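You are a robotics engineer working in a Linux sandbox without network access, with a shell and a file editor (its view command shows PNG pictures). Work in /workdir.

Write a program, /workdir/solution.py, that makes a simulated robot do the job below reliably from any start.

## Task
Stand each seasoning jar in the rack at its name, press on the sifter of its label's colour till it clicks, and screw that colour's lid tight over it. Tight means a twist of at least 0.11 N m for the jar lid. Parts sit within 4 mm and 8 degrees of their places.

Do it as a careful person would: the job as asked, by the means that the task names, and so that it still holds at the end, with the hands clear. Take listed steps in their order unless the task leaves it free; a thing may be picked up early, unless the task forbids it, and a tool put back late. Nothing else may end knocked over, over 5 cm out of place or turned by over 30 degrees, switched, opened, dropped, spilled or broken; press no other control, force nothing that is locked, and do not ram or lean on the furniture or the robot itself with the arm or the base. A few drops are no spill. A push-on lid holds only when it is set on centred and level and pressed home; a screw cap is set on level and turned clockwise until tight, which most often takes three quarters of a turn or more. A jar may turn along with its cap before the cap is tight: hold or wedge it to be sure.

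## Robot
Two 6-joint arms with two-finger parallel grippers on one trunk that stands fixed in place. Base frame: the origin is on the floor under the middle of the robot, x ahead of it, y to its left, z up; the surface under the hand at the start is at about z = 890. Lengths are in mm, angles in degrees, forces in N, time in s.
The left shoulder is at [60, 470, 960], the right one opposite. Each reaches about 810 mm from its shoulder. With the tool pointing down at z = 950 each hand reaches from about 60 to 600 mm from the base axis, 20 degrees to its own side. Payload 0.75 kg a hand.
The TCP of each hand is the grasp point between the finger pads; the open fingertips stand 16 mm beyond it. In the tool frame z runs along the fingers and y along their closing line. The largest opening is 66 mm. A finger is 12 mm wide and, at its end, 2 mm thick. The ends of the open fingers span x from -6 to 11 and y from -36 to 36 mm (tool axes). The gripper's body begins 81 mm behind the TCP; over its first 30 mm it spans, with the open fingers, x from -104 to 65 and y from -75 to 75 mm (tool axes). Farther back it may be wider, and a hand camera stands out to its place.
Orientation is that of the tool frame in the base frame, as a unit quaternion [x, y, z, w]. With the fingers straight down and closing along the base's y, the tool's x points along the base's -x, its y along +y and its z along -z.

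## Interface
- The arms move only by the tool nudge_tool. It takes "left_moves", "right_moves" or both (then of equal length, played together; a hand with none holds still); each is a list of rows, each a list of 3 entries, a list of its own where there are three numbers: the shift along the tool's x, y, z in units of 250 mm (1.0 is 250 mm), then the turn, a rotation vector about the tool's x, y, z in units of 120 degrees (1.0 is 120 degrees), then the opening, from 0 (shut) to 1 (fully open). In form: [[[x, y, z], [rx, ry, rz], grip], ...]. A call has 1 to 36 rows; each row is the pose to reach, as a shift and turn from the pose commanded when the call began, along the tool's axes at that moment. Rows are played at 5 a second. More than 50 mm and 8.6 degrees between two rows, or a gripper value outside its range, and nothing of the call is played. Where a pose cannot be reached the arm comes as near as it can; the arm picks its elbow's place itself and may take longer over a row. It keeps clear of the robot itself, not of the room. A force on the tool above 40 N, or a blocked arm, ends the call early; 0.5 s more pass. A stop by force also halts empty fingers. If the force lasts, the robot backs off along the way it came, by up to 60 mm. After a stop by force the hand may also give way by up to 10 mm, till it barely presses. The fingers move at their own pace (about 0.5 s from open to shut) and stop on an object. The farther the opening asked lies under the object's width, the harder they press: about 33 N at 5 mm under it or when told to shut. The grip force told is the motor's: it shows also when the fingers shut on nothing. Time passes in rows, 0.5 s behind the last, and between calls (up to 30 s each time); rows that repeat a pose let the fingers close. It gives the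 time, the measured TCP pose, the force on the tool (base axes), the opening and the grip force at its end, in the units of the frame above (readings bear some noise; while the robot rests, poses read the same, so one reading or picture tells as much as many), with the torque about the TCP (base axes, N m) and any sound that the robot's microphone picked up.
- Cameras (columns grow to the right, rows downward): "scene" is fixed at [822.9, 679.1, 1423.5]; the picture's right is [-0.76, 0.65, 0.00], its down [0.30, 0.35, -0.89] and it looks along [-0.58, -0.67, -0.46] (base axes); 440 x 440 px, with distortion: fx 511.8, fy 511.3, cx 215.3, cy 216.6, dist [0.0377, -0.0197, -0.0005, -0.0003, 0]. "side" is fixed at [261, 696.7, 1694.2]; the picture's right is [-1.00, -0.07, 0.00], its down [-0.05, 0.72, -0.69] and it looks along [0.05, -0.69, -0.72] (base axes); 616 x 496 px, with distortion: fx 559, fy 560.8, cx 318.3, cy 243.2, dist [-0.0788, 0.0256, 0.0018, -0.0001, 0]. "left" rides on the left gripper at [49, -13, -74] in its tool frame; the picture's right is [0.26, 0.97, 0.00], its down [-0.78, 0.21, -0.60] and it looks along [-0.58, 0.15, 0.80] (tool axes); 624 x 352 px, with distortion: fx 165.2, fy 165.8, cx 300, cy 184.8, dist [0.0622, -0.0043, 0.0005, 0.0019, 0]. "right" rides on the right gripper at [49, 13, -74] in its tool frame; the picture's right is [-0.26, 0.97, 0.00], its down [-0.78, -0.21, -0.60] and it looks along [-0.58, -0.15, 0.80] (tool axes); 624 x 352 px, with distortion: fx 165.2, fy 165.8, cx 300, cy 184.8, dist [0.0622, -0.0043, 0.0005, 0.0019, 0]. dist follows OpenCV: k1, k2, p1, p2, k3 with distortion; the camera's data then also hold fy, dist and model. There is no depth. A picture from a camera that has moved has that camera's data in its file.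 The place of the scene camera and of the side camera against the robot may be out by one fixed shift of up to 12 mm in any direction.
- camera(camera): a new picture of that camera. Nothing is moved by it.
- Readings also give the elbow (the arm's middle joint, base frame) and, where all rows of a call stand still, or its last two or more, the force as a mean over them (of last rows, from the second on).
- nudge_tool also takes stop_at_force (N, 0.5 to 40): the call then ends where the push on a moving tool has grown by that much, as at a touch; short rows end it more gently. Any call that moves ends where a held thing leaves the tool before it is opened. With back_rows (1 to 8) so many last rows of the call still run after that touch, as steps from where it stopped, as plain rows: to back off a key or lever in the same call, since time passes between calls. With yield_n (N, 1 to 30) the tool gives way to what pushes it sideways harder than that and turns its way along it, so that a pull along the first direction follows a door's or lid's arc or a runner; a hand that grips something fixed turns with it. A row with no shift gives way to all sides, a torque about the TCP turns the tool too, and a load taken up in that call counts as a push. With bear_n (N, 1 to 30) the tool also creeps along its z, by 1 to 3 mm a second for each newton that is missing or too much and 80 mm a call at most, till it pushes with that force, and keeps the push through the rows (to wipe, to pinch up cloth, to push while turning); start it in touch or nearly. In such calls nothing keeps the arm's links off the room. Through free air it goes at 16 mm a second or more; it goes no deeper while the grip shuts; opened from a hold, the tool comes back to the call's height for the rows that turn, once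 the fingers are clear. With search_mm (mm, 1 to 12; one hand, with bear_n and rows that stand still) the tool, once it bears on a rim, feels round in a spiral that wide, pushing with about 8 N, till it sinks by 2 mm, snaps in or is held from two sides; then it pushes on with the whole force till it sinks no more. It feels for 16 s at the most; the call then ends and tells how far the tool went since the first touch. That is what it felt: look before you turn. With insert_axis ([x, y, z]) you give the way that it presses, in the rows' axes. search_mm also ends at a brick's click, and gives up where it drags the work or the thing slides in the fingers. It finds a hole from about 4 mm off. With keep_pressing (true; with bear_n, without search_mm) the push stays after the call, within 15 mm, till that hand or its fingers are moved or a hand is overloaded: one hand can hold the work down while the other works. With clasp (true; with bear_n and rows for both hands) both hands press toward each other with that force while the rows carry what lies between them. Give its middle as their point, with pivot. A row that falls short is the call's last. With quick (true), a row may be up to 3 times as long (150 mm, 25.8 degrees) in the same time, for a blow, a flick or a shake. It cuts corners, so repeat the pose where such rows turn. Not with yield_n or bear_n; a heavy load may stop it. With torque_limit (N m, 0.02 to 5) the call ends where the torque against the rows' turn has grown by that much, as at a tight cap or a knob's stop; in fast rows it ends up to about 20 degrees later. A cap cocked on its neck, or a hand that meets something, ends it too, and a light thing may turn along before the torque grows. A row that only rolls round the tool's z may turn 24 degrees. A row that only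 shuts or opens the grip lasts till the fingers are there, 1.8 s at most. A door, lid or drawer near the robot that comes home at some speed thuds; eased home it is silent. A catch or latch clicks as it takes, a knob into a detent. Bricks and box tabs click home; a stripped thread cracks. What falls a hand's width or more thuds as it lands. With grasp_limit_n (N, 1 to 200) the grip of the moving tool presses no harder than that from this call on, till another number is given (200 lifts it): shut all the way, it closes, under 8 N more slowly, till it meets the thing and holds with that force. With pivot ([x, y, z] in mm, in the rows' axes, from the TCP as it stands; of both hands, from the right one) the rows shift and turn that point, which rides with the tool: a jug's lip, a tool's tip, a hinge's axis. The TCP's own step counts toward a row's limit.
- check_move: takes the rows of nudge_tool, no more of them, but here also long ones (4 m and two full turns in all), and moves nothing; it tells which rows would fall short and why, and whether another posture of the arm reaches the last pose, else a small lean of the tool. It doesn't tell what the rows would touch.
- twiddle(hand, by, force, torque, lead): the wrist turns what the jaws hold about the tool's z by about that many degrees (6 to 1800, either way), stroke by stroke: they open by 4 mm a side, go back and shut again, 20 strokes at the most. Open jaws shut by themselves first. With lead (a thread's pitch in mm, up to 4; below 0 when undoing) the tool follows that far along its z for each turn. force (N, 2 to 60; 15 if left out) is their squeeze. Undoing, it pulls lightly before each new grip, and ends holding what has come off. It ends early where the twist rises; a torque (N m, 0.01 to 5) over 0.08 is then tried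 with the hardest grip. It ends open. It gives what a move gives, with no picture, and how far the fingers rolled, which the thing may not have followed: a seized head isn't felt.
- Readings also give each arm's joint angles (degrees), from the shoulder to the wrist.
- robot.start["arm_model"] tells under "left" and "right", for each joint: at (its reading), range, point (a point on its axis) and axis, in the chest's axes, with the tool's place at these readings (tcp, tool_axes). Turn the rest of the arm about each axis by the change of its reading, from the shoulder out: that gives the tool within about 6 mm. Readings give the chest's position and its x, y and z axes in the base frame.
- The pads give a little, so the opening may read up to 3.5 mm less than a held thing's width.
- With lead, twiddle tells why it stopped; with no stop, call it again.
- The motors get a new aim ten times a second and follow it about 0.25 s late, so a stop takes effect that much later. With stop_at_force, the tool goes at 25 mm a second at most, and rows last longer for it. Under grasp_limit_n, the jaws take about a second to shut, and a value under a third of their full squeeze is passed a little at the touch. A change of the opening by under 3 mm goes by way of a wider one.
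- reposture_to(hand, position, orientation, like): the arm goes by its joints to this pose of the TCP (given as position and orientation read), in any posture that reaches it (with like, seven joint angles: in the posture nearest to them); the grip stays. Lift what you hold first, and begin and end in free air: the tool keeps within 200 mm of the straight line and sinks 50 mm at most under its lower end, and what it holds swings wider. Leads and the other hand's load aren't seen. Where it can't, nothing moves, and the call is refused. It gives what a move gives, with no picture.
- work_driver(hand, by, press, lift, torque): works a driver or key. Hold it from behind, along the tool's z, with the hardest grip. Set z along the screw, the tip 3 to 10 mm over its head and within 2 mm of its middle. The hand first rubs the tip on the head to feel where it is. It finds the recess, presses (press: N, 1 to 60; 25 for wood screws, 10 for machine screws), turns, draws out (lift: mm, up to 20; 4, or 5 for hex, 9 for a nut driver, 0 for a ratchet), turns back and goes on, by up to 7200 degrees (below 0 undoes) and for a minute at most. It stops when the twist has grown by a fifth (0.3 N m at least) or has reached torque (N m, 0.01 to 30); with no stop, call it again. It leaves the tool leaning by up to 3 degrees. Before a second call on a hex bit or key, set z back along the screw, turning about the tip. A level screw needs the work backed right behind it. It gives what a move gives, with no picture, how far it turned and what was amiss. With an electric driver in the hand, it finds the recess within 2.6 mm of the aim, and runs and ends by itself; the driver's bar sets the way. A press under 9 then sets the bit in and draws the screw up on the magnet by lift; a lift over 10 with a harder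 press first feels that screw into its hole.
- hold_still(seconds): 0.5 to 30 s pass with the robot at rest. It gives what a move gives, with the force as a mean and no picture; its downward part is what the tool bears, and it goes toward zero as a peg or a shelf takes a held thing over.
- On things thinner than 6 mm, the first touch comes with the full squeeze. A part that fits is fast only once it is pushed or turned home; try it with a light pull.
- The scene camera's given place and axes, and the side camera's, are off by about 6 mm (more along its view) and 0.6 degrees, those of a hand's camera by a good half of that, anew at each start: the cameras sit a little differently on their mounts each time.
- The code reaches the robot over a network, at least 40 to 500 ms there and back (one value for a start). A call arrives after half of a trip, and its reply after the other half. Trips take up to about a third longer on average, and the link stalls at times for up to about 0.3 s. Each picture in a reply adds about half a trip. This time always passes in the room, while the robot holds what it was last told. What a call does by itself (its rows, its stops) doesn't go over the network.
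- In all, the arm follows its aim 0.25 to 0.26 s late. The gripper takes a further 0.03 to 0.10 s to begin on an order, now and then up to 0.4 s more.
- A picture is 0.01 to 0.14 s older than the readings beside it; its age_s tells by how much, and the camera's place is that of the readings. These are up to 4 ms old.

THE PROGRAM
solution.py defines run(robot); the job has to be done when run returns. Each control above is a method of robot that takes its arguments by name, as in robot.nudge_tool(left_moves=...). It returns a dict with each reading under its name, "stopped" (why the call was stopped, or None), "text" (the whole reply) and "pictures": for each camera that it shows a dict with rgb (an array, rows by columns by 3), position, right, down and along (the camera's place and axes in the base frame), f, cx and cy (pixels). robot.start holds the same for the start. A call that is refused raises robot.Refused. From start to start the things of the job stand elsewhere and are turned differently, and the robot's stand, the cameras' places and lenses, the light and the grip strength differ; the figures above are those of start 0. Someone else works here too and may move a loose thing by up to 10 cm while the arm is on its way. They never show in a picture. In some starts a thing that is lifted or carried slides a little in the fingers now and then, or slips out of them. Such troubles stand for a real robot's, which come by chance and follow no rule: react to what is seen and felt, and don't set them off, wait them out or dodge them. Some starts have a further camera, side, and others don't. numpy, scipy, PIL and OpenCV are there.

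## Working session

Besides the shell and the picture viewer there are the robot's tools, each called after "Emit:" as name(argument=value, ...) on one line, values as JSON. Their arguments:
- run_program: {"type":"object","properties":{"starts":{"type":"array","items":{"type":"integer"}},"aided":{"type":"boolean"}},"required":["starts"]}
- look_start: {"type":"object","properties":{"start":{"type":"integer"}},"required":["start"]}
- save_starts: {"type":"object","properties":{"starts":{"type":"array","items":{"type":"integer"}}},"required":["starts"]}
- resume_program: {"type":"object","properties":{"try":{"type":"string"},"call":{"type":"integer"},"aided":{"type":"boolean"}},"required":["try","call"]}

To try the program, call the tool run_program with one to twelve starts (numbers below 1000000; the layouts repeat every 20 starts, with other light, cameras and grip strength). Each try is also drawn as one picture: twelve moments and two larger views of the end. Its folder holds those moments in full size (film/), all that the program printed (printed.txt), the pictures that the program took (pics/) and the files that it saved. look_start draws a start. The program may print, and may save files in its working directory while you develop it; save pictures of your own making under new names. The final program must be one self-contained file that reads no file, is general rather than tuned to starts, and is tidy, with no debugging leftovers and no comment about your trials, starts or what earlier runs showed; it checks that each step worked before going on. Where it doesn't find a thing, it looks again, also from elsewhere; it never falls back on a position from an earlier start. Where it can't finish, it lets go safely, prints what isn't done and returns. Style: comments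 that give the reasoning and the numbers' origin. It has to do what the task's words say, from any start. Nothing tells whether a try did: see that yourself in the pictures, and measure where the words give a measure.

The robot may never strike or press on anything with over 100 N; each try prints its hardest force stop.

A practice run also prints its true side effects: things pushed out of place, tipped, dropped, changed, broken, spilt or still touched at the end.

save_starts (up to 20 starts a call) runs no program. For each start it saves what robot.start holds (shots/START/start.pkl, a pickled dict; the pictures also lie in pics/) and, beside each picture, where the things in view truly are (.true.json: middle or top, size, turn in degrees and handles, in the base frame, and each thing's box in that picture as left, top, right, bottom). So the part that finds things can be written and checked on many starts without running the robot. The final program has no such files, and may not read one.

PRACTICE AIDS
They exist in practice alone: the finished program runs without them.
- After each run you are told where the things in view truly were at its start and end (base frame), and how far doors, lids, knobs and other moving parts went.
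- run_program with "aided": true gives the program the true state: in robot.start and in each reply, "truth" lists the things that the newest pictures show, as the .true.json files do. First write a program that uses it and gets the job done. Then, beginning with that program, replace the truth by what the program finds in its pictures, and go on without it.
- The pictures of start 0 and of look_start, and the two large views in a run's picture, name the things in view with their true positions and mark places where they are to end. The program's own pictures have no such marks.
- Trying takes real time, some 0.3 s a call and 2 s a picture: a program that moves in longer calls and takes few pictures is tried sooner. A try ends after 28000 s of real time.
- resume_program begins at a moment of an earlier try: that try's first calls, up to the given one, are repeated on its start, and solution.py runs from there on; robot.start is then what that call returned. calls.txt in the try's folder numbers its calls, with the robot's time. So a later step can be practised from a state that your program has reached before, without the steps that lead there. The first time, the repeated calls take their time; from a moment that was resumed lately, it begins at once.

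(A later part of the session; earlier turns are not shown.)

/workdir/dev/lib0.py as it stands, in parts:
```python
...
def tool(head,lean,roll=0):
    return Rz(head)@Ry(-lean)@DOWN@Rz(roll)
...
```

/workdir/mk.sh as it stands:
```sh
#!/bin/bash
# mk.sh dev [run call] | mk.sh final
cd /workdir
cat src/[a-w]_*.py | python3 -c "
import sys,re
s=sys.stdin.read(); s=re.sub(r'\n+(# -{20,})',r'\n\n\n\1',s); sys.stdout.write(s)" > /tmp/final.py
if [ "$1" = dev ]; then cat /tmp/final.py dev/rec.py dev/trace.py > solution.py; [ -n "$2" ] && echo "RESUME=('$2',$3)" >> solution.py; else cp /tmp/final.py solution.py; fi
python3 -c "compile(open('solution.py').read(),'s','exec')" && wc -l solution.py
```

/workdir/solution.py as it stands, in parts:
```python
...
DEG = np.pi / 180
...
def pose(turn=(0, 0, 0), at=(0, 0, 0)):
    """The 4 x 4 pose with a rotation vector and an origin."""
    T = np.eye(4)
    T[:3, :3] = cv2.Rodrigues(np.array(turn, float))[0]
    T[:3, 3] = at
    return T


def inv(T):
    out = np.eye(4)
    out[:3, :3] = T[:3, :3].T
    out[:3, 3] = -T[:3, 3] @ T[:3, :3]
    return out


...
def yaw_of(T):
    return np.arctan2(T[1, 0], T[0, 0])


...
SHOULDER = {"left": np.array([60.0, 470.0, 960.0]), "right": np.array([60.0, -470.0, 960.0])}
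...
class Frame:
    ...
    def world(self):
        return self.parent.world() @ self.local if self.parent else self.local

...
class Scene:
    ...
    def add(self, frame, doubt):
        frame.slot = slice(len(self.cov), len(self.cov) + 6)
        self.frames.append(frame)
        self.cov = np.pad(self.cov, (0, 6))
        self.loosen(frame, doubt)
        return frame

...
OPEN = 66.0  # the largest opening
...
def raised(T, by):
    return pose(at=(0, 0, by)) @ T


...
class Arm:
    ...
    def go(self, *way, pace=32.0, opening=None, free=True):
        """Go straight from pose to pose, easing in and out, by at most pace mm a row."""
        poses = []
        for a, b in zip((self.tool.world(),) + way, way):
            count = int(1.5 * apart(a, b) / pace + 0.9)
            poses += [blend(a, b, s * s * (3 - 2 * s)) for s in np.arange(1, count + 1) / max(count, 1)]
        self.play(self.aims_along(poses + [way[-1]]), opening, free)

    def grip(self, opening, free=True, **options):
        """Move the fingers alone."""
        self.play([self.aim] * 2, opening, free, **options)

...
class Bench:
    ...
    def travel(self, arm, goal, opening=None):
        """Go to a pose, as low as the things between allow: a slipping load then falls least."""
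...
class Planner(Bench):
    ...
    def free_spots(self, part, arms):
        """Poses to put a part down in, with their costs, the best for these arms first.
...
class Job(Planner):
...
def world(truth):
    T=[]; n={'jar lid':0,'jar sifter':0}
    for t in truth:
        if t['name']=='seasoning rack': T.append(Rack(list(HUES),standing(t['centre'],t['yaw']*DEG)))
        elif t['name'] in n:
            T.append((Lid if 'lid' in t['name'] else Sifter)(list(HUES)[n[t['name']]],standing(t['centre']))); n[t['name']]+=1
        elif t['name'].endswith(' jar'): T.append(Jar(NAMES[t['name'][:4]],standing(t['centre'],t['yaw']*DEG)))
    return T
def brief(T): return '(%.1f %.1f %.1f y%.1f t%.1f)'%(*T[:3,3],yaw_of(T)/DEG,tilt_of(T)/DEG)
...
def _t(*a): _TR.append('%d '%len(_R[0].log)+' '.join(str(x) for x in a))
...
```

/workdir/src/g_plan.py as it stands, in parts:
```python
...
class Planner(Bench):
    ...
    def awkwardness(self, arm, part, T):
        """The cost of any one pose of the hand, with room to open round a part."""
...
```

```bash
cd /workdir && cat src/f_*.py src/g_*.py
```

```text
# ----------------------------------------------------------------------------------- looking

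# Where the left hand looks from (TCP, heading and lean in degrees); the right one mirrors it.
# Together the views cover the counter within reach, from above all that stands there, and
# their postures differ enough to show each joint's error.  The first ones span the middle.
STATIONS = [((360, 130, 1120), -20, 25), ((440, 130, 1110), -15, 25), ((400, 60, 1060), -70, 30),
            ((290, 130, 1080), -20, 10), ((280, 300, 1080), -20, 10), ((350, 340, 1090), -10, 15),
            ((420, 340, 1090), -10, 20), ((490, 320, 1080), -10, 30)]
PARKED = ((300, 380, 1080), -20, 10)  # clear of the other arm's work
CRUISE = 1005.0  # the lowest TCP on a way: a hand passes over crockery, a jar over the rack
BENDS = (0, 35, -35, 70, -70)  # how far a way may swerve round a tall thing
SHIFTS = [(0, 0, 0), (-40, -50, -20), (-30, 50, -10)]  # of the stations, from sweep to sweep
# In pictures a true fit scores 0.75 as a rule and 0.5 at the worst.  The best wrong fit of a
# wide search gets up to 0.6, and an outline that its thing has left 0.3.
CHANCE, THERE, GONE = 0.5, 0.42, 0.3
SURE = 0.3  # the belief to act on: two good views, or a few fair ones


def station(side, at, heading, lean):
    sign = 1 if side == "left" else -1
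    return tool_pose(np.multiply(at, (1, sign, 1)), sign * heading * DEG, lean * DEG)


class Bench:
    """The two arms, and what their cameras have shown of the things on the counter."""

    def __init__(self, robot):
        self.scene = Scene()
        self.arms = [Arm(robot, side, self.scene) for side in SHOULDER]
        self.rack, self.parts = None, {}  # parts by kind and colour
        self.shifts = itertools.cycle(SHIFTS)
        self.ground = []  # places where things have stood, so that the counter lies between them

    def things(self, but=None):
        return [thing for thing in [self.rack, *self.parts.values()] if thing and thing is not but]

    def travel(self, arm, goal, opening=None):
        """Go to a pose, as low as the things between allow: a slipping load then falls least."""
        for other in self.arms:
            if other is not arm:
                self.park(other)
        points = arm.fingers.points(max(arm.opening, opening or 0))
        if arm.load:
            points = np.vstack([points, carry(arm.load.local, arm.load.foot)])
        start = arm.tool.world()
        across = pose((0, 0, np.arctan2(*(goal - start)[1::-1, 3])))[:3, 1]
        for height, bend in itertools.product(np.arange(CRUISE, CRUISE + 120, 8), BENDS):
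            a, b = (raised(T, max(0, height - T[2, 3])) for T in (start, goal))
            corners = [a, pose(at=bend * across) @ blend(a, b, 0.5), b] if bend else [a, b]
            # Only a load is worth a detour, and not toward the kitchen's things at the back.
            if bend and not (arm.load and corners[1][0, 3] < max(a[0, 3], b[0, 3])):
                continue
            way = [arm.within_reach(blend(*leg, s)) for leg in itertools.pairwise(corners)
                   for s in np.linspace(0, 1, 30)]
            if room(np.array([carry(T, points) for T in way]), self.things(arm.load)).min() > 13:
                break
        else:
            corners = [a, b]
        arm.go(*corners, goal, opening=opening)

    def park(self, arm):
        now, goal = arm.tool.world(), station(arm.side, *PARKED)
        if apart(now, goal) > 80:
            arm.go(raised(now, max(0, goal[2, 3] - now[2, 3])), goal)

    def look(self, arm):
        """Take a picture, correct all that it shows, and seek what is missing in it."""
        view = arm.picture()
        if arm.opening > 0:
            self.scene.update(view, arm.camera, [arm.fingers], [])
        if not (arm.calibrated and self.rack.belief):
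            self.find_rack(arm, view)
        if not arm.calibrated:
            return view
        near = [thing for thing in self.things() if thing.in_sight > np.linalg.norm(
            carry(thing.world(), np.array([0, 0, thing.height / 2])) - view.pose[:3, 3])]
        for thing in self.things():
            thing.seen = thing.shown = 0.0
        self.scene.update(view, arm.camera, near, self.things() + [arm.fingers])
        for thing in near:
            thing.belief = np.clip(thing.belief + thing.shown * (thing.seen - CHANCE), 0, 1)
            if thing.shown > 0.6 and thing.seen < GONE:
                thing.belief = 0
        self.discover(arm, view)
        return view

    def find_rack(self, arm, view):
        """The rack lies level on the counter, so one view of it also places the camera."""
        # A rack turned the wrong way round, its plates right, can score as much as 0.74.
        fits, wanted = rack_candidates(view, [arm.fingers]), 0.77
        if arm.calibrated:
            racked = [part for part in self.parts.values() if part.root() is self.rack]
            fits, wanted = moved_racks(view, self.rack, racked, [arm.fingers]), 0.65
        score, found = max(fits, key=lambda fit: fit[0], default=(0, None))
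        if score < wanted:
            return
        there = found.world()
        if not self.rack:
            self.rack = self.scene.add(found, np.zeros(6))
        if not self.rack.belief:
            self.scene.put(self.rack, None, standing(there[:3, 3], yaw_of(there)),
                           spreads((50, 50, 0), (0, 0, 10)))
        self.scene.sighted(self.rack, arm.camera, there, spreads(2, (2, 1, 0.7)))
        view.pose, arm.calibrated, self.rack.belief = arm.camera.world(), True, SURE

    def discover(self, arm, view):
        """Seek the parts that are still unknown, in doubt, or gone from their places."""
        sure = [thing for thing in self.things() if thing.belief >= SURE or thing.parent]
        kinds = {Jar: Jar, Sifter: Sifter, Lid: Lid} | ({Fallen: Jar} if self.ground else {})
        fits = [fit for kind in kinds for colour in HUES
                if self.parts.get((kinds[kind], colour)) not in sure
                for fit in candidates(view, kind, colour, sure + [arm.fingers])]
        for score, found in sorted(fits, key=lambda fit: -fit[0]):
            key, there = (kinds[type(found)], found.colour), found.world()
            free = room(carry(there, np.array([[0, 0, 5.0]])), sure, 30.0) > found.radius - 4
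            known = self.parts.get(key)
            if free and known not in sure and score - CHANCE > 0.1 + (known.belief if known else 0):
                if type(known) is not type(found):
                    self.parts[key] = self.scene.add(found, np.zeros(6))
                part, turn = self.parts[key], 20 if key[0] is Jar else 0
                self.scene.put(part, None, there, spreads((20, 20, 0), (0, 0, turn)))
                self.scene.sighted(part, arm.camera, there, spreads((2, 2, 50), (90, 90, 4)))
                part.belief = min(score - CHANCE, 0.8 * SURE)  # one view alone can deceive
                sure.append(part)

    def look_from(self, arm, T):
        self.travel(arm, T, OPEN)
        self.look(arm)

    def look_at(self, at, turn):
        """Look at a place from the nearer arm, so that it shows ahead of the fingers."""
        arm = min(self.arms, key=lambda arm: np.linalg.norm(at - SHOULDER[arm.side]))
        heading = arm.bearing(at) + turn * DEG
        self.look_from(arm, tool_pose((at[0] - 60 * np.cos(heading), at[1] - 60 * np.sin(heading),
                                       COUNTER + 180), heading, 25 * DEG))

    def sweep(self):
        """Look from each station in turn; the caller stops when it has seen enough."""
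        shift = next(self.shifts)
        for arm in self.arms:
            for at, heading, lean in STATIONS:
                yield self.look_from(arm, station(arm.side, np.add(at, shift), heading, lean))

    def survey(self):
        """Look over the whole counter.  Only the rack calibrates an arm, so it must be found."""
        for _ in range(2):
            list(self.sweep())
            if all(arm.calibrated for arm in self.arms):
                self.ground = [thing.world()[:2, 3] for thing in self.things() if thing.belief >= SURE]
                return
        raise Trouble("the rack was not found")

    def locate(self, find):
        """The thing that find() gives, once it is surely where it is thought to be."""
        for number, _ in enumerate(itertools.chain([None], self.sweep())):
            thing = find()
            if thing and (thing.belief or not number):
                for turn in (0, 45, -45):
                    if thing.belief < SURE:
                        self.look_at(thing.world()[:3, 3], turn)
                if thing.belief >= SURE:
                    return thing
        raise Trouble("it was not found")
# ---------------------------------------------------------------------------------- planning

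PINCH = (4, 0, 10)  # where the pads take a part, in the tool frame: near their tips
LEANS, HEADINGS = np.arange(0, 56, 5) * DEG, np.arange(72) * 5 * DEG
# The hand's poses round a point that it pinches, by lean and heading.
GRIPS = np.array([[tool_pose((0, 0, 0), heading, lean) @ inv(pose(at=PINCH)) for heading in HEADINGS]
                  for lean in LEANS])
# A fallen jar is stood up in a grip on its neck that leans about as far before as after.  To
# turn it on the counter first, the hand takes its body from either end.
NECK_GRIPS = [Fallen.jar @ raised(grip, Jar.pinch) for grip in GRIPS[LEANS > 37 * DEG, 0]]
BODY_GRIPS = [raised(grip, Fallen.pinch) for grip in GRIPS[:8, ::36].reshape(-1, 4, 4)]


def cramped(space):
    """The cost of passing things closely; the hand's place is good to some 3 mm."""
    return np.where(space > 3, ((12 - space).clip(0) / 4) ** 2, np.inf)


class Planner(Bench):
    """Chooses arm and grip.  Neither arm spans the counter, unless its hand leans far out."""

    veer = 0.0  # the hand's favoured turn against the arm; a step that failed tries another

    def postures(self, arm, part, at, lift):
        """By lean and heading, with the part at a pose: the arm's stretch when it has lifted
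        the part, the hand's turn against the arm, and the room that the open hand has."""
        poses = raised(at, part.pinch) @ GRIPS
        wrist = poses[..., :3, 3] - HAND * poses[..., :3, 2] + (0, 0, lift) - arm.base.local[:3, 3]
        stretch = np.linalg.norm(wrist, axis=-1)
        turn = wrap(yaw_of(at) + HEADINGS - arm.bearing(at[:3, 3]))
        possible = (stretch < REACH) & (np.abs(turn) < 80 * DEG)
        hand = arm.fingers.points(part.opening)
        points = hand @ poses[possible][:, :3, :3].transpose(0, 2, 1) + poses[possible][:, None, :3, 3]
        others = [thing for thing in self.things(part) if thing.parent is None
                  or np.linalg.norm((thing.world() - at)[:2, 3]) > 10]  # not what it goes onto
        space = np.zeros(possible.shape)
        space[possible] = np.minimum(room(points, others),
                                     points[:, hand[:, 2] < -40, 2].min(1) - COUNTER)
        return stretch, turn, space

    def strain(self, arm, part, at):
        """A nearly straight arm is hard to steer, and a folded one comes near its own base."""
        stretch, turn, space = self.postures(arm, part, at, 25)
        return ((np.maximum(stretch - 565, 280 - stretch).clip(0) / 15) ** 2
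                + ((turn - self.veer) / (45 * DEG)) ** 2 + cramped(space))

    def leg(self, arm, part, start, goal):
        """The best way for an arm to carry a part: its cost, the grip, and the part's turn."""
        # A lean of 25 degrees keeps the hand off the tall things behind, and the view open.
        cost = (self.strain(arm, part, start)[:, :, None] + self.strain(arm, part, goal)[:, None]
                + ((LEANS / DEG - 25)[:, None, None] / 10) ** 2)
        turns = HEADINGS - HEADINGS[:, None]
        if isinstance(part, Jar):  # it is square
            cost[:, np.abs(wrap(turns, np.pi / 2)) > DEG] = np.inf
        lean, i, j = np.unravel_index(cost.argmin(), cost.shape)
        return cost.min(), raised(GRIPS[lean, i], part.pinch), pose((0, 0, turns[i, j]))

    def free_spots(self, part, arms):
        """Poses to put a part down in, with their costs, the best for these arms first.

        They lie among the places where parts have stood, and not behind the rack's middle,
        since the kitchen's other things stand there.
        """
        ground = np.array(self.ground)
        grid = np.array(list(itertools.product(*(np.arange(a - 10, b, 8) for a, b in
                                                 zip(ground.min(0), ground.max(0))))))
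        edges = ConvexHull(ground).equations
        grid = grid[((grid @ edges[:, :2].T + edges[:, 2]).max(1) < 10)
                    & (grid[:, 0] < self.rack.world()[0, 3] - 20)]
        yaws = yaw_of(self.rack.world()) + np.array([0, 30, 60] if isinstance(part, Jar) else [0]) * DEG
        spots = np.array([standing(at, yaw) for at in grid for yaw in yaws])
        feet = np.array([carry(spot, part.foot) for spot in spots])
        tight = cramped(room(feet, self.things(part)) - 4)
        far = np.max([np.linalg.norm(spots[:, :3, 3] - SHOULDER[arm.side], axis=1) for arm in arms], 0)
        order = np.argsort(tight + ((far - 560).clip(0) / 60) ** 2)
        return [(tight[k], spots[k]) for k in order if tight[k] < np.inf]

    def plan(self, part, goal):
        """Arm, grip, turn, and a spot on the counter if the part has to change hands there."""
        start, ways = part.world(), []
        for arm in self.arms:
            cost, grip, turn = self.leg(arm, part, start, goal)
            ways.append((cost, arm, grip, turn, None))
        if min(way[0] for way in ways) > 6:
            first, second = (min(self.arms, key=lambda arm: arm.stretch(T)) for T in (start, goal))
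            for tight, spot in self.free_spots(part, (first, second))[:36:3]:
                cost, grip, turn = self.leg(first, part, start, spot)
                cost += 4 + tight + self.leg(second, part, spot, goal)[0]
                ways.append((cost, first, grip, turn, spot))
        cost, *way = min(ways, key=lambda way: way[0])
        if cost == np.inf:
            raise Trouble(f"no hand can take the {part} to its place")
        return way

    def awkwardness(self, arm, part, T):
        """The cost of any one pose of the hand, with room to open round a part."""
        hand = arm.fingers.points(part.opening)
        points, stretch = carry(T, hand), arm.stretch(raised(T, 25))
        if stretch > REACH or points[:, 0].max() > max(x for x, _ in self.ground) + 70:
            return np.inf  # the kitchen's other things stand at the back
        # The wrist keeps within its joints' ranges and stays bent, down here and on the way.
        wrist = [arm.readings_for(P)[3:] / DEG for P in (T, raised(T, CRUISE - T[2, 3]))]
        used = (np.abs(np.subtract(wrist, (0, 68, 0))) / (100, 52, 160)).max()
        if used > 1:
            return np.inf
        space = min(room(points, self.things(part)), points[hand[:, 2] < -40, 2].min() - COUNTER)
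        return cramped(space) + 3 * used**2 + (max(0, stretch - 550) / 15) ** 2

    def best_grip(self, part, at, grips):
        return min(((self.awkwardness(arm, part, at @ grip), arm, grip)
                    for arm in self.arms for grip in grips), key=lambda way: way[0])

    def spot_for(self, arm):
        """Where and how to put the load down; a fallen jar so that its neck can be gripped."""
        part, now, ways = arm.load, arm.joints.read, []
        for tight, spot in self.free_spots(part, [arm])[:400:5]:
            for quarter in range(4):
                at = spot @ pose((0, 0, quarter * np.pi / 2))
                T = at @ inv(part.local)
                swing = np.abs(arm.readings_for(T) - now).max() / (130 * DEG)
                cost = tight + self.awkwardness(arm, part, T) + 3 * swing if swing < 1 else np.inf
                if isinstance(part, Fallen) and cost < np.inf:
                    cost += min(self.best_grip(part, at, NECK_GRIPS)[0], 50)
                ways.append((cost, at))
        cost, at = min(ways, key=lambda way: way[0], default=(np.inf, None))
        if cost == np.inf:
            raise Trouble(f"there is no room to put the {part} down")
        return at

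    def plan_strokes(self, lid):
        """Arm, grip at the start of a stroke, and the stroke's angle, for the fewest strokes."""
        ways, sink = [], lid.local[2, 3] - LID_HOME
        for arm in self.arms:
            at = pose((0, 0, arm.bearing(lid.world()[:3, 3])), lid.world()[:3, 3])
            stretch, _, space = self.postures(arm, lid, raised(at, -sink), sink)
            for lean, fine in enumerate((stretch < REACH - 8) & (space > 5)):
                # Up to 13 steps, 65 degrees, to either side of the arm's own direction.
                ahead, behind = (np.argmin(np.append(fine[side * np.arange(14)], False)) - 1
                                 for side in (1, -1))
                if ahead + behind >= 6:
                    ways.append((144 / (ahead + behind) + LEANS[lean] / (12 * DEG), arm,
                                 inv(lid.world()) @ raised(at, lid.pinch) @ GRIPS[lean, ahead],
                                 HEADINGS[ahead + behind]))
        if not ways:
            raise Trouble(f"no hand can turn the {lid}")
        return min(ways, key=lambda way: way[0])[1:]
```

```bash
cd /workdir && cat src/h_*.py; cat dev/rec.py dev/trace.py
```

```text
# --------------------------------------------------------------------------------------- job

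HOVER = 45.0  # above a grip, the whole part shows ahead of the fingers
RISE = 7.0  # a load is lined up this far over a rim, more than the joints' steps scatter
# Heights over the jar's underside, measured in pictures: the underside of a sifter that has
# clicked, and that of a lid where it meets the thread and where it is tight.
SIFTER_HOME, THREAD_START, LID_HOME = 70.4, 65.5, 58.5
PITCH = 3.4  # the lid sinks by this in a turn
# The twist at which a stroke stops: the 0.11 N m asked, and nearly as much again since the
# motors' friction blurs the reading.  A grip of 24 N bears it, and still lets the lid find
# its own axis between the pads.
TWIST, LID_GRIP = 0.2, 24


def swung(T, axis, angle):
    """T turned about the upright line through a point."""
    return pose((0, 0, angle), axis) @ pose(at=-axis) @ T


class Job(Planner):
    def part(self, kind, colour):
        return self.locate(lambda: self.parts.get((kind, colour)))

    def check(self, arm, part, doubt=spreads(0.25, 0.3)):
        """Look whether a part is where it is thought to be, give or take a doubt.

        A load mostly sits fast, and a wider doubt would let it drift with the pictures' noise.
        So it counts as slid only if it fits worse than before, and clearly better farther off.
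        """
        wanted, wide = max(THERE, part.seen - 0.12), spreads(4, 5) * (doubt > 0)
        self.scene.loosen(part, doubt, part.pinch)
        view = self.look(arm)
        twin, screens = type(part)(part.colour, part.world()), self.things(part) + [arm.fingers]
        if part.seen < wanted and match(view, twin, screens, wide, 0.2) > part.seen + 0.08:
            self.scene.loosen(part, wide, part.pinch)
            self.look(arm)
        if part.seen < THERE:
            part.belief = 0
            raise Trouble(f"the {part} is not where it was thought to be")

    def approach(self, arm, part, grip):
        """Bring the open fingers round a part.  Someone may move it while they are on the way."""
        planned, square = part.world(), isinstance(part, Jar)
        hover = raised(planned @ grip, HOVER)
        if square:  # from straight above, its labels would show edge-on
            hover = pose(at=25 * np.cross((0, 0, 1), hover[:3, 1])) @ hover
        self.travel(arm, hover, part.opening)
        for height, tolerance in ((HOVER, 4), (0, 1.5)):
            self.check(arm, part, spreads((1.5, 1.5, 0), (0, 0, 2 * square)))
            moved = inv(planned) @ part.world()
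            if np.linalg.norm(moved[:3, 3]) > 12 or abs(yaw_of(moved)) > 15 * DEG:
                raise Trouble(f"the {part} has been moved")
            goal = arm.within_reach(raised(part.world() @ grip, height))
            if apart(arm.tool.world(), goal) > 15:
                arm.go(goal, pace=15)
            arm.settle(arm.tool, goal, spreads(tolerance, tolerance))
            if height:
                arm.go(part.world() @ grip, pace=15)

    def pick(self, arm, part, grip):
        self.approach(arm, part, grip)
        arm.grip(0, grasp_limit_n=200)
        if not arm.holds(part):
            part.belief = 0
            raise Trouble(f"the fingers missed the {part}")
        self.scene.put(part, arm.tool, inv(arm.tool.world()) @ part.world(), np.zeros(6))
        arm.load, arm.heard = part, ""
        arm.go(raised(arm.tool.world(), 20), pace=15)
        self.check(arm, part, spreads(1, 0.7))

    def release(self, arm, parent, local, doubt):
        """Open the fingers and leave upward; the part now rests at this pose."""
        part, arm.load = arm.load, None
        self.scene.put(part, parent, local, doubt)
        arm.play(arm.aims_along([arm.tool.world()] * 2), free=False)  # else the hand springs off
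        arm.grip(part.opening)
        arm.go(raised(arm.tool.world(), 35), pace=15)

    def lower(self, arm, height):
        """Dip on until the load's underside is at this height; tells how much is left."""
        for _ in range(3):
            left = arm.load.world()[2, 3] - height
            if left > 0.8:
                arm.dip(left + 1.5, onward=True)
        self.check(arm, arm.load)
        return arm.load.world()[2, 3] - height

    def set_down(self, arm, spot):
        part = arm.load
        self.travel(arm, raised(spot, 15) @ inv(part.local))
        self.check(arm, part)
        arm.settle(part, arm.shoulder_arc(spot, 12), spreads(4, 2))
        arm.dip(max(1, part.world()[2, 3] - COUNTER - 3))
        self.lower(arm, COUNTER)
        now, turn = part.world(), 2 * isinstance(part, Jar)
        self.release(arm, None, standing(now[:3, 3], yaw_of(now)), spreads((3, 3, 0), (0, 0, turn)))
        self.look(arm)

    def fetch(self, part, goal):
        """Take a part in the hand that reaches goal(); gives that arm and the turned goal."""
        for _ in range(3):
            arm, grip, turn, spot = self.plan(self.locate(lambda: part), goal())
            self.pick(arm, part, grip)
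            if spot is None:
                return arm, lambda: goal() @ turn
            self.set_down(arm, spot @ turn)
        raise Trouble(f"the {part} did not get within reach")

    def line_up(self, arm, goal, rise):
        """Hold the load so that a dip by rise brings it to goal(); tells whether that worked."""
        part = arm.load
        arm.go(arm.shoulder_arc(goal(), rise) @ inv(part.local), pace=10)
        # A jar has 1.4 mm and 3 degrees of play in its pocket, and the caps no more on the jar.
        tolerance = spreads((0.5, 0.5, 2.5), (1.2, 1.2, 0.8 if isinstance(part, Jar) else 5))
        for slack in (1.4, 1.6, 1.8, 2):
            arm.settle(part, arm.shoulder_arc(goal(), rise), tolerance)
            self.check(arm, part)
            miss = difference(part.world(), arm.shoulder_arc(goal(), rise))
            if np.abs(miss / tolerance).max() < slack:
                return True
        return False

    def put_in(self, arm, goal, onto, rim, depth):
        """Dip the load into or over a thing, whose rim it meets at this height above goal().

        It is sent on by depth below the rim, and is in once it has gone half of that.  A miss
        only rests it on the rim.  The pictures are least sure along the arm, so later tries
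        aim a little short and a little beyond.
        """
        def aim():
            return pose(at=shift * outward) @ goal()

        def over_rim():
            return (part.world() - goal())[2, 3] - rim

        part, outward = arm.load, pose((0, 0, arm.bearing(goal()[:3, 3])))[:3, 0]
        self.travel(arm, raised(goal(), rim + RISE + 12) @ inv(part.local))
        self.check(arm, part)
        if max(onto.seen, self.rack.seen) < THERE:
            self.rack.belief = 0
            raise Trouble(f"the {onto} is not where it was thought to be")
        for shift in (0, 0, 0, 0.9, -0.9, 0, 0, 1.6, -1.6):
            if not self.line_up(arm, aim, rim + RISE):
                continue
            arm.dip(max(1, over_rim() - 2.5))
            if np.hypot(*(part.world() - aim())[:2, 3]) > 1.6:  # another joint has slipped
                continue
            arm.dip(over_rim() + depth, onward=True)
            self.check(arm, part)
            if over_rim() < -depth / 2 or arm.clicked():
                return
        raise Trouble(f"the {part} does not fit the {onto}")

    def stand_up(self, fallen):
        """One move toward standing a fallen jar up.  Only the grip tells neck from foot."""
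        cost, arm, grip = self.best_grip(fallen, fallen.world(), NECK_GRIPS)
        at_end = cost < 8
        if not at_end:
            cost, arm, grip = self.best_grip(fallen, fallen.world(), BODY_GRIPS)
        if cost == np.inf:
            raise Trouble(f"no hand can take the {fallen}")
        self.pick(arm, fallen, grip)
        if arm.fingers.gap < 2 * fallen.radius:
            jar = Jar(fallen.colour, fallen.local @ Fallen.jar, arm.tool)
            arm.load = self.parts[Jar, jar.colour] = self.scene.add(jar, spreads(1, 1))
        elif at_end:
            self.scene.put(fallen, arm.tool, fallen.local @ pose((0, 0, np.pi)), spreads(1, 1))
        self.set_down(arm, self.spot_for(arm))

    def rack_jar(self, colour):
        for _ in range(4):
            if isinstance(self.part(Jar, colour), Fallen):
                self.stand_up(self.parts[Jar, colour])
        jar, seat = self.part(Jar, colour), self.rack.seat(colour)
        if isinstance(jar, Fallen):
            raise Trouble(f"the {colour} jar is still on its side")
        self.locate(lambda: self.rack)
        if jar.parent is self.rack:
            return
        mouth = raised(seat, Rack.height - Rack.floor)
        arm, goal = self.fetch(jar, lambda: self.rack.world() @ mouth)
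        self.put_in(arm, goal, self.rack, 0, 8)
        self.lower(arm, COUNTER + Rack.floor)  # if it binds, it slides home once it is let go
        self.release(arm, self.rack, seat, spreads((0.8, 0.8, 0.2), (0.3, 0.3, 2)))
        self.confirm(arm, jar)

    def confirm(self, arm, part):
        """See that a part has stayed where it was let go."""
        self.look(arm)
        if part.shown > 0.2 and part.seen < GONE:
            self.lose(part)
            raise Trouble(f"the {part} did not stay in its place")

    def lose(self, part):
        """A part has gone; it is first sought right under where it was."""
        now, turn = part.world(), 4 * isinstance(part, Jar)
        self.scene.put(part, None, standing(now[:3, 3], yaw_of(now)), spreads((3, 3, 0), (0, 0, turn)))
        part.belief, part.fast, part.wound = 0, False, 0.0

    def leave_sifter(self, arm):
        sifter = arm.load
        self.release(arm, self.parts[Jar, sifter.colour], pose(at=(0, 0, SIFTER_HOME)),
                     spreads(0.3, (0.5, 0.5, 0)))
        sifter.fast = arm.clicked()
        if not sifter.fast:  # it has sprung off again, and lies loose on the neck
            self.scene.loosen(sifter, spreads((1, 1, 3), (2, 2, 0)))
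        self.confirm(arm, sifter)

    def press_sifter(self, colour):
        sifter, jar = self.part(Sifter, colour), self.parts[Jar, colour]
        if sifter.fast:
            return
        self.locate(lambda: self.rack)
        arm, mouth = self.fetch(sifter, lambda: raised(jar.world(), Jar.height))
        self.put_in(arm, mouth, jar, 0, 6)
        resting = arm.aim
        for force in (4, 8, 12, 16):  # much more would slide the fingers down the sifter
            if not arm.clicked():
                arm.play([resting + arm.pressing(arm.tool.world(), force)] * 3, free=False)
        if arm.clicked():
            self.leave_sifter(arm)
        if not sifter.fast:
            raise Trouble(f"the {sifter} has not clicked")

    def screw_lid(self, colour):
        lid, jar = self.parts.get((Lid, colour)), self.parts[Jar, colour]
        self.locate(lambda: self.rack)
        if not lid or lid.parent is not jar:
            lid = self.part(Lid, colour)
            self.set_lid(lid, jar)
        self.tighten(lid, jar)

    def set_lid(self, lid, jar):
        arm, thread = self.fetch(lid, lambda: raised(jar.world(), THREAD_START))
        rim = SIFTER_HOME + Sifter.height - THREAD_START
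        self.put_in(arm, thread, jar, rim, rim + 1.5)
        if self.lower(arm, thread()[2, 3]) > 3.5:
            raise Trouble(f"the {lid} does not reach the thread")
        self.release(arm, jar, pose(at=(0, 0, THREAD_START)), spreads((0.5, 0.5, 1.5), (1, 1, 0)))
        self.confirm(arm, lid)

    def tighten(self, lid, jar):
        """Turn the lid in strokes.  The square pocket keeps the jar from turning along."""
        arm, grip, stroke = self.plan_strokes(lid)
        self.approach(arm, lid, grip)
        stops = 0
        for _ in range(int(1200 * DEG / stroke) + 2):
            arm.grip(0, free=False, grasp_limit_n=LID_GRIP)
            if not arm.holds(lid):
                raise Trouble(f"the fingers missed the {lid}")
            start, axis = arm.tool.world(), lid.world()[:3, 3]
            angles = np.linspace(0, stroke, int(stroke / (5 * DEG)) + 1)
            arm.play(arm.aims_along([raised(swung(start, axis, -a), -PITCH * a / (2 * np.pi))
                                     for a in angles[1:]], 2), free=False, torque_limit=TWIST)
            turned = yaw_of(start @ inv(arm.tool.world()))
            stops = stops + 1 if arm.reply["stopped"] else 0
            self.note_stroke(arm, lid, turned)
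            arm.play(arm.aims_along([arm.tool.world()] * 2), free=False)
            arm.grip(lid.opening)
            lid.local[2, 3] = max(LID_HOME, lid.local[2, 3] - PITCH * turned / (2 * np.pi))
            lid.wound += turned
            # A cocked lid stops too, but early and high up; the thread is two turns long.
            down = lid.wound > 600 * DEG or lid.local[2, 3] < LID_HOME + 1.5
            if stops > 1 and turned < 30 * DEG and down:
                return arm.go(raised(arm.tool.world(), 35), pace=15)
            home = lid.world() @ grip
            arm.play(arm.aims_along([swung(home, axis, -a) for a in
                                     np.linspace(turned, 0, int(abs(turned) / (7 * DEG)) + 2)] + [home]))
            self.check(arm, lid, spreads((0.2, 0.2, 0.5), 0))
            arm.settle(arm.tool, lid.world() @ grip, spreads(2, 2))
        raise Trouble(f"the {lid} does not come tight")

    def note_stroke(self, arm, lid, turned):
        pass

    def free_hands(self):
        """After a trouble: put down what is still held, open, and rise clear."""
        for arm in self.arms:
            part = arm.load
            if isinstance(part, Sifter) and arm.clicked():
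                self.leave_sifter(arm)
            elif part and arm.holds(part):
                self.set_down(arm, self.spot_for(arm))
            elif part:
                arm.load = None
                self.lose(part)
            if arm.opening == 0:
                arm.grip(OPEN)
            if arm.tool.world()[2, 3] < CRUISE - 5:
                arm.go(raised(arm.tool.world(), CRUISE - arm.tool.world()[2, 3]), pace=15)

    def withdraw(self):
        for arm in self.arms:
            self.park(arm)

    def attempt(self, veers, step, *arguments):
        """Try a step once for each veer, each time from free hands; tells whether it was done."""
        for veer in veers:
            self.veer = veer * DEG
            try:
                self.free_hands()
                step(*arguments)
                return True
            except (Trouble, self.arms[0].robot.Refused) as trouble:
                print(*step.__name__.split("_"), *arguments, "-", trouble)
        return False


def run(robot):
    job = Job(robot)
    if not job.attempt((0, 0), job.survey):
        print("Not done: nothing was moved, since the rack was not found.")
        return
    seats = {colour: job.rack.world() @ job.rack.seat(colour) for colour in HUES}
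    jars = [part.world() for part in job.parts.values() if isinstance(part, Jar)]
    # The pocket farthest from the jars is filled first, so that no jar need pass over another.
    # The lids farthest from both arms come first, as the hand needs the most room there.
    far_first = sorted(HUES, key=lambda c: -sum(np.linalg.norm((seats[c] - T)[:3, 3]) for T in jars))
    inner_first = sorted(HUES, key=lambda c: -min(arm.stretch(seats[c]) for arm in job.arms))
    failed = set()
    for step, colours, lack in ((job.rack_jar, far_first, "is not in the rack"),
                                (job.press_sifter, far_first, "has no sifter"),
                                (job.screw_lid, inner_first, "has no tight lid")):
        left = [colour for colour in colours if colour not in failed]
        # A part that is hemmed in gets a second round, when the others are out of the way.
        for veers in ((0, 0, 40, -40), (0, 70, -70, 0)):
            left = [colour for colour in left if not job.attempt(veers, step, colour)]
        for colour in left:
            failed.add(colour)
            print(f"Not done: the {colour} jar {lack}; any later step on it is left out.")
    job.attempt((0, 0), job.withdraw)
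import pickle as _pk, time as _tm
np.set_printoptions(precision=2,suppress=True,linewidth=200)
RESUME=None
def _unpack(c):
    c=dict(c); c['pictures']={k:dict(p,rgb=cv2.imdecode(p['png'],1)) for k,p in c.get('pictures',{}).items()}; return c
class Rec:
    def __init__(s,r):
        s.r=r; s.wall={}; s.log=[]; s.old=[]; s.last_truth=None
        if RESUME:
            D=_pk.load(open('/workdir/runs/%s/log.pkl'%RESUME[0],'rb')); s.start=D['start']; s.old=D['log'][:RESUME[1]]
        else: s.start=r.start
        s.Refused=r.Refused; s.note(s.start)
    def note(s,r): s.last_truth=r.get('truth',s.last_truth)
    def __getattr__(s,name):
        def call(**kw):
            if len(s.log)<len(s.old):
                e=s.old[len(s.log)]; assert e[0]==name,(len(s.log),e[0],name); s.log.append(e); r=_unpack(e[2]); s.note(r)
                if len(s.log)==len(s.old): print('---- live')
                return r
            t0=_tm.time(); r=getattr(s.r,name)(**kw); s.note(r); s.wall[name]=s.wall.get(name,0)+np.array([1,_tm.time()-t0,len(kw.get('left_moves',kw.get('right_moves',[])))])
            c=dict(r); c['pictures']={k:dict({a:b for a,b in p.items() if a!='rgb'},png=cv2.imencode('.png',p['rgb'])[1]) for k,p in r.get('pictures',{}).items()}
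            s.log.append((name,kw,c)); return r
        return call
    def save(s,**kw): print('wall',s.wall); _pk.dump(dict(start=s.start,log=s.log,**kw),open('log.pkl','wb'))
NAMES={'chil':'red','sesa':'yellow','seaw':'green','sea ':'blue'}
def world(truth):
    T=[]; n={'jar lid':0,'jar sifter':0}
    for t in truth:
        if t['name']=='seasoning rack': T.append(Rack(list(HUES),standing(t['centre'],t['yaw']*DEG)))
        elif t['name'] in n:
            T.append((Lid if 'lid' in t['name'] else Sifter)(list(HUES)[n[t['name']]],standing(t['centre']))); n[t['name']]+=1
        elif t['name'].endswith(' jar'): T.append(Jar(NAMES[t['name'][:4]],standing(t['centre'],t['yaw']*DEG)))
    return T
def brief(T): return '(%.1f %.1f %.1f y%.1f t%.1f)'%(*T[:3,3],yaw_of(T)/DEG,tilt_of(T)/DEG)
_run=run; _TR=[]; _R=[None]
def _t(*a): _TR.append('%d '%len(_R[0].log)+' '.join(str(x) for x in a))
def _tru(t):
    if not _R[0].last_truth: return ''
    n={'Jar':{'red':'chilli','yellow':'sesame','green':'seaweed','blue':'sea salt','seasoning':''}[t.colour]+' jar','Lid':'jar lid','Sifter':'jar sifter','Rack':'seasoning rack'}[type(t).__name__.replace('Fallen','Jar')]
    c=carry(t.world(),np.array([0,0,t.height/2])); L=[u for u in _R[0].last_truth if u['name']==n]
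    if not L: return '-'
    u=min(L,key=lambda u:np.linalg.norm(c-u['centre'])); return 'e-t %s z%s y%s t%s'%((c-u['centre']).round(1),u['centre'][2],u['yaw'],u.get('tilt'))
def _nm(x): return x.side if isinstance(x,Arm) else str(x) if isinstance(x,(Thing,str)) else ''
def _wrap(cls,name,before=None,after=None):
    f=getattr(cls,name)
    def g(s,*a,**k):
        if before: before(s,*a,**k)
        try: r=f(s,*a,**k)
        except Trouble as e:
            if name in('rack_jar','press_sifter','screw_lid','free_hands'): _t('!!TROUBLE',name,e); print(len(_R[0].log),end=' ')
            raise
        if after: after(s,r,*a,**k)
        return r
    g.__name__=name; setattr(cls,name,g)
for _n in ('rack_jar','press_sifter','screw_lid'):
    _wrap(Job,_n,lambda s,*a,_n=_n:_t('=====',_n,*a,'time',max(x.reply['time'] for x in s.arms)))
for _n in ('pick','set_down','release','put_in','stand_up','tighten','look_at','lose'):
    _wrap(Job,_n,lambda s,*a,_n=_n:_t('--',_n,*[_nm(x) for x in a]))
_wrap(Job,'free_hands')
_wrap(Job,'line_up',None,lambda s,r,a,g,rise:_t('lined',r,'off',(a.load.world()-g())[:3,3].round(1)))
_wrap(Job,'plan',None,lambda s,r,*a:_t('plan',r[0].side,'lean',round(180-tilt_of(r[1])/DEG),'turn',round(yaw_of(r[2])/DEG),'spot',None if r[3] is None else brief(r[3])))
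_wrap(Job,'plan_strokes',None,lambda s,r,*a:_t('strokes',r[0].side,'lean',round(180-tilt_of(r[1])/DEG),'stroke',round(r[2]/DEG)))
_wrap(Bench,'look',None,lambda s,r,a:_t('look',a.side[0],' '.join('%s%s%d/%d'%(t.colour[0],type(t).__name__[0],t.seen*10,t.shown*10) for t in s.things() if t.shown>.15),*(['|',brief(a.load.world()),_tru(a.load)] if a.load else [])))
_wrap(Job,'check',None,lambda s,r,a,p,*d:a.load or _t('   at',brief(p.world()),_tru(p),'pinch',carry(inv(p.world())@a.tool.world(),np.array(PINCH,float)).round(1)))
_wrap(Job,'confirm',None,lambda s,r,a,p:_t('   placed',p.local[:3,3].round(1),brief(p.world()),_tru(p)))
_wrap(Arm,'settle',None,lambda s,r,*a:_t('settle %.1f'%r,'stretch %d'%s.stretch(s.tool.world())))
_wrap(Arm,'dip',None,lambda s,r,*a,**k:_t('dip %.1f'%a[0],brief(s.load.world()),_tru(s.load),'F',s.reply[s.side+'_ft_force']))
_wrap(Arm,'grip',None,lambda s,r,*a,**k:a[0]==0 and _t('shut',s.fingers.gap,s.reply[s.side+'_grasp_force']))
_wrap(Arm,'take',None,lambda s,r,p:(p.get('heard') or p.get('stopped')) and _t('*',p.get('heard'),p.get('stopped'),'gap',s.fingers.gap))
if hasattr(Job,'note_stroke'): Job.note_stroke=lambda s,a,lid,turned:_t('stroke %.0f'%(turned/DEG),'M',a.reply[a.side+'_moment'],'F',a.reply[a.side+'_ft_force'],'wind',(a.wind_up()/DEG).round(1),'z %.1f'%lid.local[2,3],_tru(lid),'rack',_tru(s.rack))
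def run(robot):
    r=_R[0]=robot if hasattr(robot,'old') and type(robot).__name__=='Replay' else Rec(robot); t0=_tm.process_time()
    try: _run(r)
    finally:
        print('cpu %d'%(_tm.process_time()-t0))
        if type(r).__name__!='Replay': open('trace.txt','w').write('\n'.join(_TR)+'\n'); r.save()
```

```bash
cd /workdir && ./mk.sh dev && cp -r src /tmp/src_018
```

```text
1673 solution.py
```

Emit:
run_program(starts=[128,129], aided=true)

```text
start 128: the program ran to its end; ended at 1385 s after 740 calls; force stops 0; side effects: none; picture: runs/018_start128/film.png
truly, at the start (base frame, mm): seasoning rack middle [513.0, 37.0, 904.0], turned 90.0 degrees; chilli jar middle [544.0, 249.0, 929.0], turned 67.0 degrees; sesame jar middle [438.0, 391.0, 929.0], turned -108.0 degrees; seaweed jar middle [542.0, 354.0, 929.0], turned -18.0 degrees; sea salt jar middle [461.0, 227.0, 929.0], turned 87.0 degrees; jar sifter middle [411.0, 24.0, 896.0], turned -90.0 degrees; jar lid middle [411.0, -364.0, 904.0], turned -57.0 degrees; jar sifter middle [393.0, 173.0, 896.0], turned 113.0 degrees; jar lid middle [467.0, -179.0, 904.0], turned -58.0 degrees; jar sifter middle [411.0, -87.0, 896.0], turned -46.0 degrees; jar lid middle [386.0, -161.0, 904.0], turned 115.0 degrees; jar sifter middle [417.0, 82.0, 896.0], turned 122.0 degrees; jar lid middle [567.0, -235.0, 904.0], turned 132.0 degrees
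truly, at the end (base frame, mm): seasoning rack middle [513.0, 37.0, 904.0], turned 90.0 degrees; chilli jar middle [505.0, -72.0, 939.0], turned -1.0 degrees; sesame jar middle [504.0, 2.0, 939.0], turned -180.0 degrees; seaweed jar middle [504.0, 73.0, 939.0], turned -88.0 degrees; sea salt jar middle [504.0, 146.0, 939.0], turned 90.0 degrees; jar sifter middle [505.0, -72.0, 976.0], turned -105.0 degrees; jar lid middle [505.0, -72.0, 972.0], turned -33.0 degrees; jar sifter middle [504.0, 2.0, 976.0], turned 95.0 degrees; jar lid middle [504.0, 2.0, 972.0], turned -47.0 degrees; jar sifter middle [504.0, 73.0, 976.0], turned -31.0 degrees; jar lid middle [504.0, 73.0, 972.0], turned 130.0 degrees; jar sifter middle [504.0, 146.0, 976.0], turned 133.0 degrees; jar lid middle [504.0, 146.0, 972.0], turned 179.0 degrees; teaspoon middle [620.0, 300.0, 897.0], turned -90.0 degrees; mug middle [680.0, -330.0, 937.0], turned 110.0 degrees
truly, parts that move: kitchen scale tare button slides from 0 (shut) to 2 (open) mm: -0 at the start, -0 to -0 on the way, -0 at the end; kettle switch turns from 0 (shut) to 14 (open) degrees: 0 at the start, 0 to 0 on the way, 0 at the end; kettle lid turns from 0 (shut) to 82 (open) degrees: -0 at the start, -0 to -0 on the way, -0 at the end; cutlery drawer slides from 0 (shut) to 420 (open) mm: 0 at the start, 0 to 0 on the way, 0 at the end
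91 rack jar yellow - the yellow jar is not where it was thought to be
cpu 63
wall {'nudge_tool': array([ 558.  , 1753.93, 3425.  ]), 'camera': array([182.  , 305.35,   0.  ])}

start 129: the program ran to its end; ended at 1084 s after 685 calls; force stops 0; side effects: none; picture: runs/018_start129/film.png
truly, at the start (base frame, mm): seasoning rack middle [469.0, -18.0, 904.0], turned -92.0 degrees; chilli jar middle [510.0, 215.0, 929.0], turned -5.0 degrees; sesame jar middle [417.0, 177.0, 929.0], turned 50.0 degrees; seaweed jar middle [446.0, 316.0, 929.0], turned 159.0 degrees; sea salt jar middle [345.0, 209.0, 929.0], turned 8.0 degrees; jar sifter middle [374.0, -77.0, 896.0], turned -111.0 degrees; jar lid middle [373.0, -408.0, 904.0], turned 77.0 degrees; jar sifter middle [359.0, 76.0, 896.0], turned 85.0 degrees; jar lid middle [425.0, -260.0, 904.0], turned 23.0 degrees; jar sifter middle [378.0, -158.0, 896.0], turned -63.0 degrees; jar lid middle [346.0, -255.0, 904.0], turned -20.0 degrees; jar sifter middle [338.0, 1.0, 896.0], turned 131.0 degrees; jar lid middle [490.0, -342.0, 904.0], turned 171.0 degrees; mug middle [630.0, -430.0, 937.0], turned 110.0 degrees; cereal bowl middle [640.0, -230.0, 921.0], turned -90.0 degrees; teaspoon middle [570.0, 200.0, 897.0], turned -90.0 degrees
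truly, at the end (base frame, mm): seasoning rack middle [469.0, -19.0, 904.0], turned -92.0 degrees; chilli jar middle [482.0, 90.0, 939.0], turned -3.0 degrees; sesame jar middle [478.0, 17.0, 939.0], turned -4.0 degrees; seaweed jar middle [475.0, -55.0, 939.0], turned 88.0 degrees; sea salt jar middle [473.0, -127.0, 939.0], turned -5.0 degrees; jar sifter middle [482.0, 90.0, 976.0], turned -94.0 degrees; jar lid middle [482.0, 90.0, 972.0], turned 140.0 degrees; jar sifter middle [478.0, 17.0, 976.0], turned 90.0 degrees; jar lid middle [478.0, 17.0, 972.0], turned 38.0 degrees; jar sifter middle [475.0, -55.0, 976.0], turned -65.0 degrees; jar lid middle [475.0, -55.0, 972.0], turned -11.0 degrees; jar sifter middle [473.0, -127.0, 976.0], turned 106.0 degrees; jar lid middle [473.0, -127.0, 972.0], turned -169.0 degrees; mug middle [630.0, -430.0, 937.0], turned 110.0 degrees; teaspoon middle [570.0, 200.0, 897.0], turned -90.0 degrees; cereal bowl middle [640.0, -230.0, 921.0], turned -90.0 degrees
truly, parts that move: kitchen scale tare button slides from 0 (shut) to 2 (open) mm: -0 at the start, -0 to -0 on the way, -0 at the end; kettle switch turns from 0 (shut) to 14 (open) degrees: 0 at the start, 0 to 0 on the way, 0 at the end; kettle lid turns from 0 (shut) to 82 (open) degrees: -0 at the start, -0 to -0 on the way, -0 at the end; cutlery drawer slides from 0 (shut) to 420 (open) mm: 0 at the start, 0 to 0 on the way, 0 at the end
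47 rack jar blue - the blue jar left the fingers
cpu 43
wall {'nudge_tool': array([ 511.  , 1465.99, 3316.  ]), 'camera': array([174.  , 272.85,   0.  ])}
```

```bash
cd /workdir && grep -n -B12 -A25 TROUBLE runs/018_start128/trace.txt | cut -c1-220 | head -70; grep -n -B8 -A12 TROUBLE runs/018_start129/trace.txt | cut -c1-220 | head -40
```

```text
54-80 dip 11.9 (506.2 -65.8 911.1 y1.2 t0.8) e-t [1.6 5.5 0.1] z950.0 y1.0 t0 F [-2.4, -2.9, -0.7]
55-81 look r sR8/3 rS7/4 bS8/10 yS8/10 rJ8/10 | (506.0 -65.9 911.0 y1.1 t1.0) e-t [1.5 5.5 0. ] z950.0 y1.0 t0
56-82 dip 12.5 (505.4 -65.9 900.7 y1.1 t1.8) e-t [1.4 4.9 0.7] z939.0 y1.0 t1 F [-8.1, -7.4, -1.0]
57-83 look r sR7/2 rS8/5 bS8/10 yS8/10 rJ8/10 | (505.5 -65.5 900.6 y0.9 t1.6) e-t [1.4 5.2 0.6] z939.0 y1.0 t1
58-83 -- release right seasoning rack  
59-87 look r sR8/4 rS7/3 bS8/10 yS8/10 rJ8/10 bL5/2
60-87    placed [-107.1    8.5   10. ] (506.3 -64.6 900.0 y90.7 t0.3) e-t [1.5 5.4 0. ] z939.0 y1.0 t0
61-87 ===== rack_jar yellow time 152.4
62-87 plan left lean 35 turn -90 spot None
63-87 -- pick left yellow jar 
64-90 look l bJ7/2 gJ7/7 yJ0/10
65-91 look l bJ6/2 gJ7/7 yJ0/10
66:91 !!TROUBLE rack_jar the yellow jar is not where it was thought to be
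67-91 ===== rack_jar yellow time 162.2
68-91 -- look_at  
69-93 look l yS7/6 bJ8/10 gJ7/10 yJ0/10
70-93 -- look_at  
71-95 look l sR8/1 bJ8/10 gJ6/2 yJ7/10
72-95 plan left lean 35 turn -90 spot None
73-95 -- pick left yellow jar 
74-97 look l sR8/1 bJ9/10 gJ8/5 yJ9/10
75-97    at (386.8 372.3 890.0 y66.9 t0.0) e-t [-5.2  3.3  0. ] z929.0 y-114.0 t0 pinch [-15.9  21.8 116.3]
76-98 settle 0.6 stretch 332
77-100 look l bJ9/8 gJ7/3 yJ9/10
78-100    at (387.1 372.2 890.0 y66.7 t0.0) e-t [-4.9  3.2  0. ] z929.0 y-114.0 t0 pinch [ 0.8  0.1 72.5]
79-101 settle 0.6 stretch 303
80-102 shut 35.6 32.5
81-104 look l bJ9/9 yJ9/10 | (386.8 370.8 907.4 y66.8 t0.6) e-t [-4.2  3.2 -0.6] z947.0 y-114.0 t1
82-104 -- put_in left  seasoning rack  
83-106 look l sR9/2 gS6/3 yJ9/10 rJ5/3 yL8/10 gL7/7 | (506.3 8.7 935.1 y1.7 t0.6) e-t [-0.6  6.3  2.1] z972.0 y-178.0 t1
84-113 settle 3.3 stretch 564
85-114 look l sR9/1 gS6/4 yJ9/10 rJ3/2 yL8/10 gL7/8 | (503.3 7.7 921.5 y1.6 t1.1) e-t [-0.5  6.4  1.5] z959.0 y-179.0 t1
86-120 settle 1.8 stretch 565
87-121 look l sR9/2 gS6/4 yJ9/10 rJ3/2 yL8/10 gL7/8 | (504.7 7.1 922.0 y1.4 t1.0) e-t [-0.3  5.8  1. ] z960.0 y-179.0 t1
88-127 settle 1.2 stretch 566
89-128 look l sR9/2 gS6/4 yJ9/10 rJ3/2 yL8/10 gL7/8 | (504.9 7.0 926.4 y0.6 t1.0) e-t [-0.3  6.7  1.4] z964.0 y-180.0 t1
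90-128 lined True off [0.2 0.4 8.4]
91-129 dip 5.9 (503.9 7.1 917.2 y0.5 t0.7) e-t [-0.8  6.4  1.2] z955.0 y-180.0 t1 F [-7.7, 6.5, -2.4]
22-38 settle 0.4 stretch 380
23-40 look l sR8/4 gJ9/10 yJ5/1 bJ8/10
24-40    at (337.6 206.4 890.0 y8.1 t0.0) e-t [-7.4 -2.6  0. ] z929.0 y8.0 t0 pinch [-1.2 -1.4 69.4]
25-43 settle 0.4 stretch 351
26-44 shut 35.8 33.2
27-46 look l sR7/1 yS7/5 gJ9/10 bS5/2 bJ8/10 | (336.7 206.3 909.1 y7.8 t0.1) e-t [-7.2 -2.6  0.1] z948.0 y8.0 t1
28-46 -- set_down left 
29-47 * None stopped in row 8 (left hand): the held thing left the tool; the commanded pose is now the measured one gap 0.1
30:47 !!TROUBLE rack_jar the blue jar left the fingers
31-47 -- lose blue jar
32-48 ===== rack_jar blue time 72.8
33-48 -- look_at  
34-50 look l sR8/9 rS5/4 gJ8/10 yJ8/10 bS7/7 rJ5/10 bJ0/10
35-50 -- look_at  
36-52 look l sR9/6 rS7/5 yS8/10 gJ7/8 yJ7/8 bS6/4 rJ4/10 bJ8/10
37-52 plan left lean 25 turn 90 spot (386.5 12.6 890.0 y-92.0 t0.0)
38-52 -- pick left blue jar 
39-54 look l sR8/4 yS6/4 gJ9/10 yJ7/5 bS5/3 rJ4/2 bJ8/10
40-54    at (337.6 210.5 890.0 y12.4 t0.0) e-t [-7.4 -2.5  0. ] z929.0 y12.0 t0 pinch [-15.7  18.2 117.4]
41-55 settle 0.2 stretch 376
42-57 look l sR8/3 gJ9/10 rJ3/1 bJ8/10
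```

```bash
cd /workdir && cat > dev/topple.py <<'EOF'
# dev only: lets jars fall over, to practise standing them up; stops after the jars
_done=set(); _put=Job.put_in
def _topple(s,arm,goal,onto,rim,depth):
    part=arm.load
    if type(part) is Jar and len(_done)<2 and part.colour not in _done:
        _done.add(part.colour)
        rnd=np.random.default_rng(int(abs(part.world()[0,3]+part.world()[1,3])*10))
        spots=[T for c,T in s.free_spots(part,[arm]) if c<.3 and np.linalg.norm(T[:3,3]-SHOULDER[arm.side])<540]
        for _ in range(400):
            spot=spots[rnd.integers(len(spots))]; way=rnd.uniform(0,2*np.pi)
            R=pose(38*DEG*np.array([np.cos(way),np.sin(way),0]))@pose((0,0,yaw_of(part.world())+rnd.uniform(-1,1)))
            P=pose(at=spot[:3,3]+(0,0,26))@R; T=P@inv(part.local)
            if s.awkwardness(arm,part,T)<4: break
        _t('TOPPLE',brief(P),'way',way/DEG)
        s.travel(arm,raised(T,10)); arm.go(T,pace=10)
        arm.load=None; arm.grip(OPEN); arm.go(raised(arm.tool.world(),50),pace=10); arm.load=part; arm.opening=0; arm.grip(0)
    return _put(s,arm,goal,onto,rim,depth)
_topple.__name__='put_in'; Job.put_in=_topple
def _skip(s,c): pass
Job.press_sifter=_skip; Job.screw_lid=_skip
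EOF
./mk.sh dev && cat dev/topple.py >> solution.py
```

```text
1673 solution.py
```

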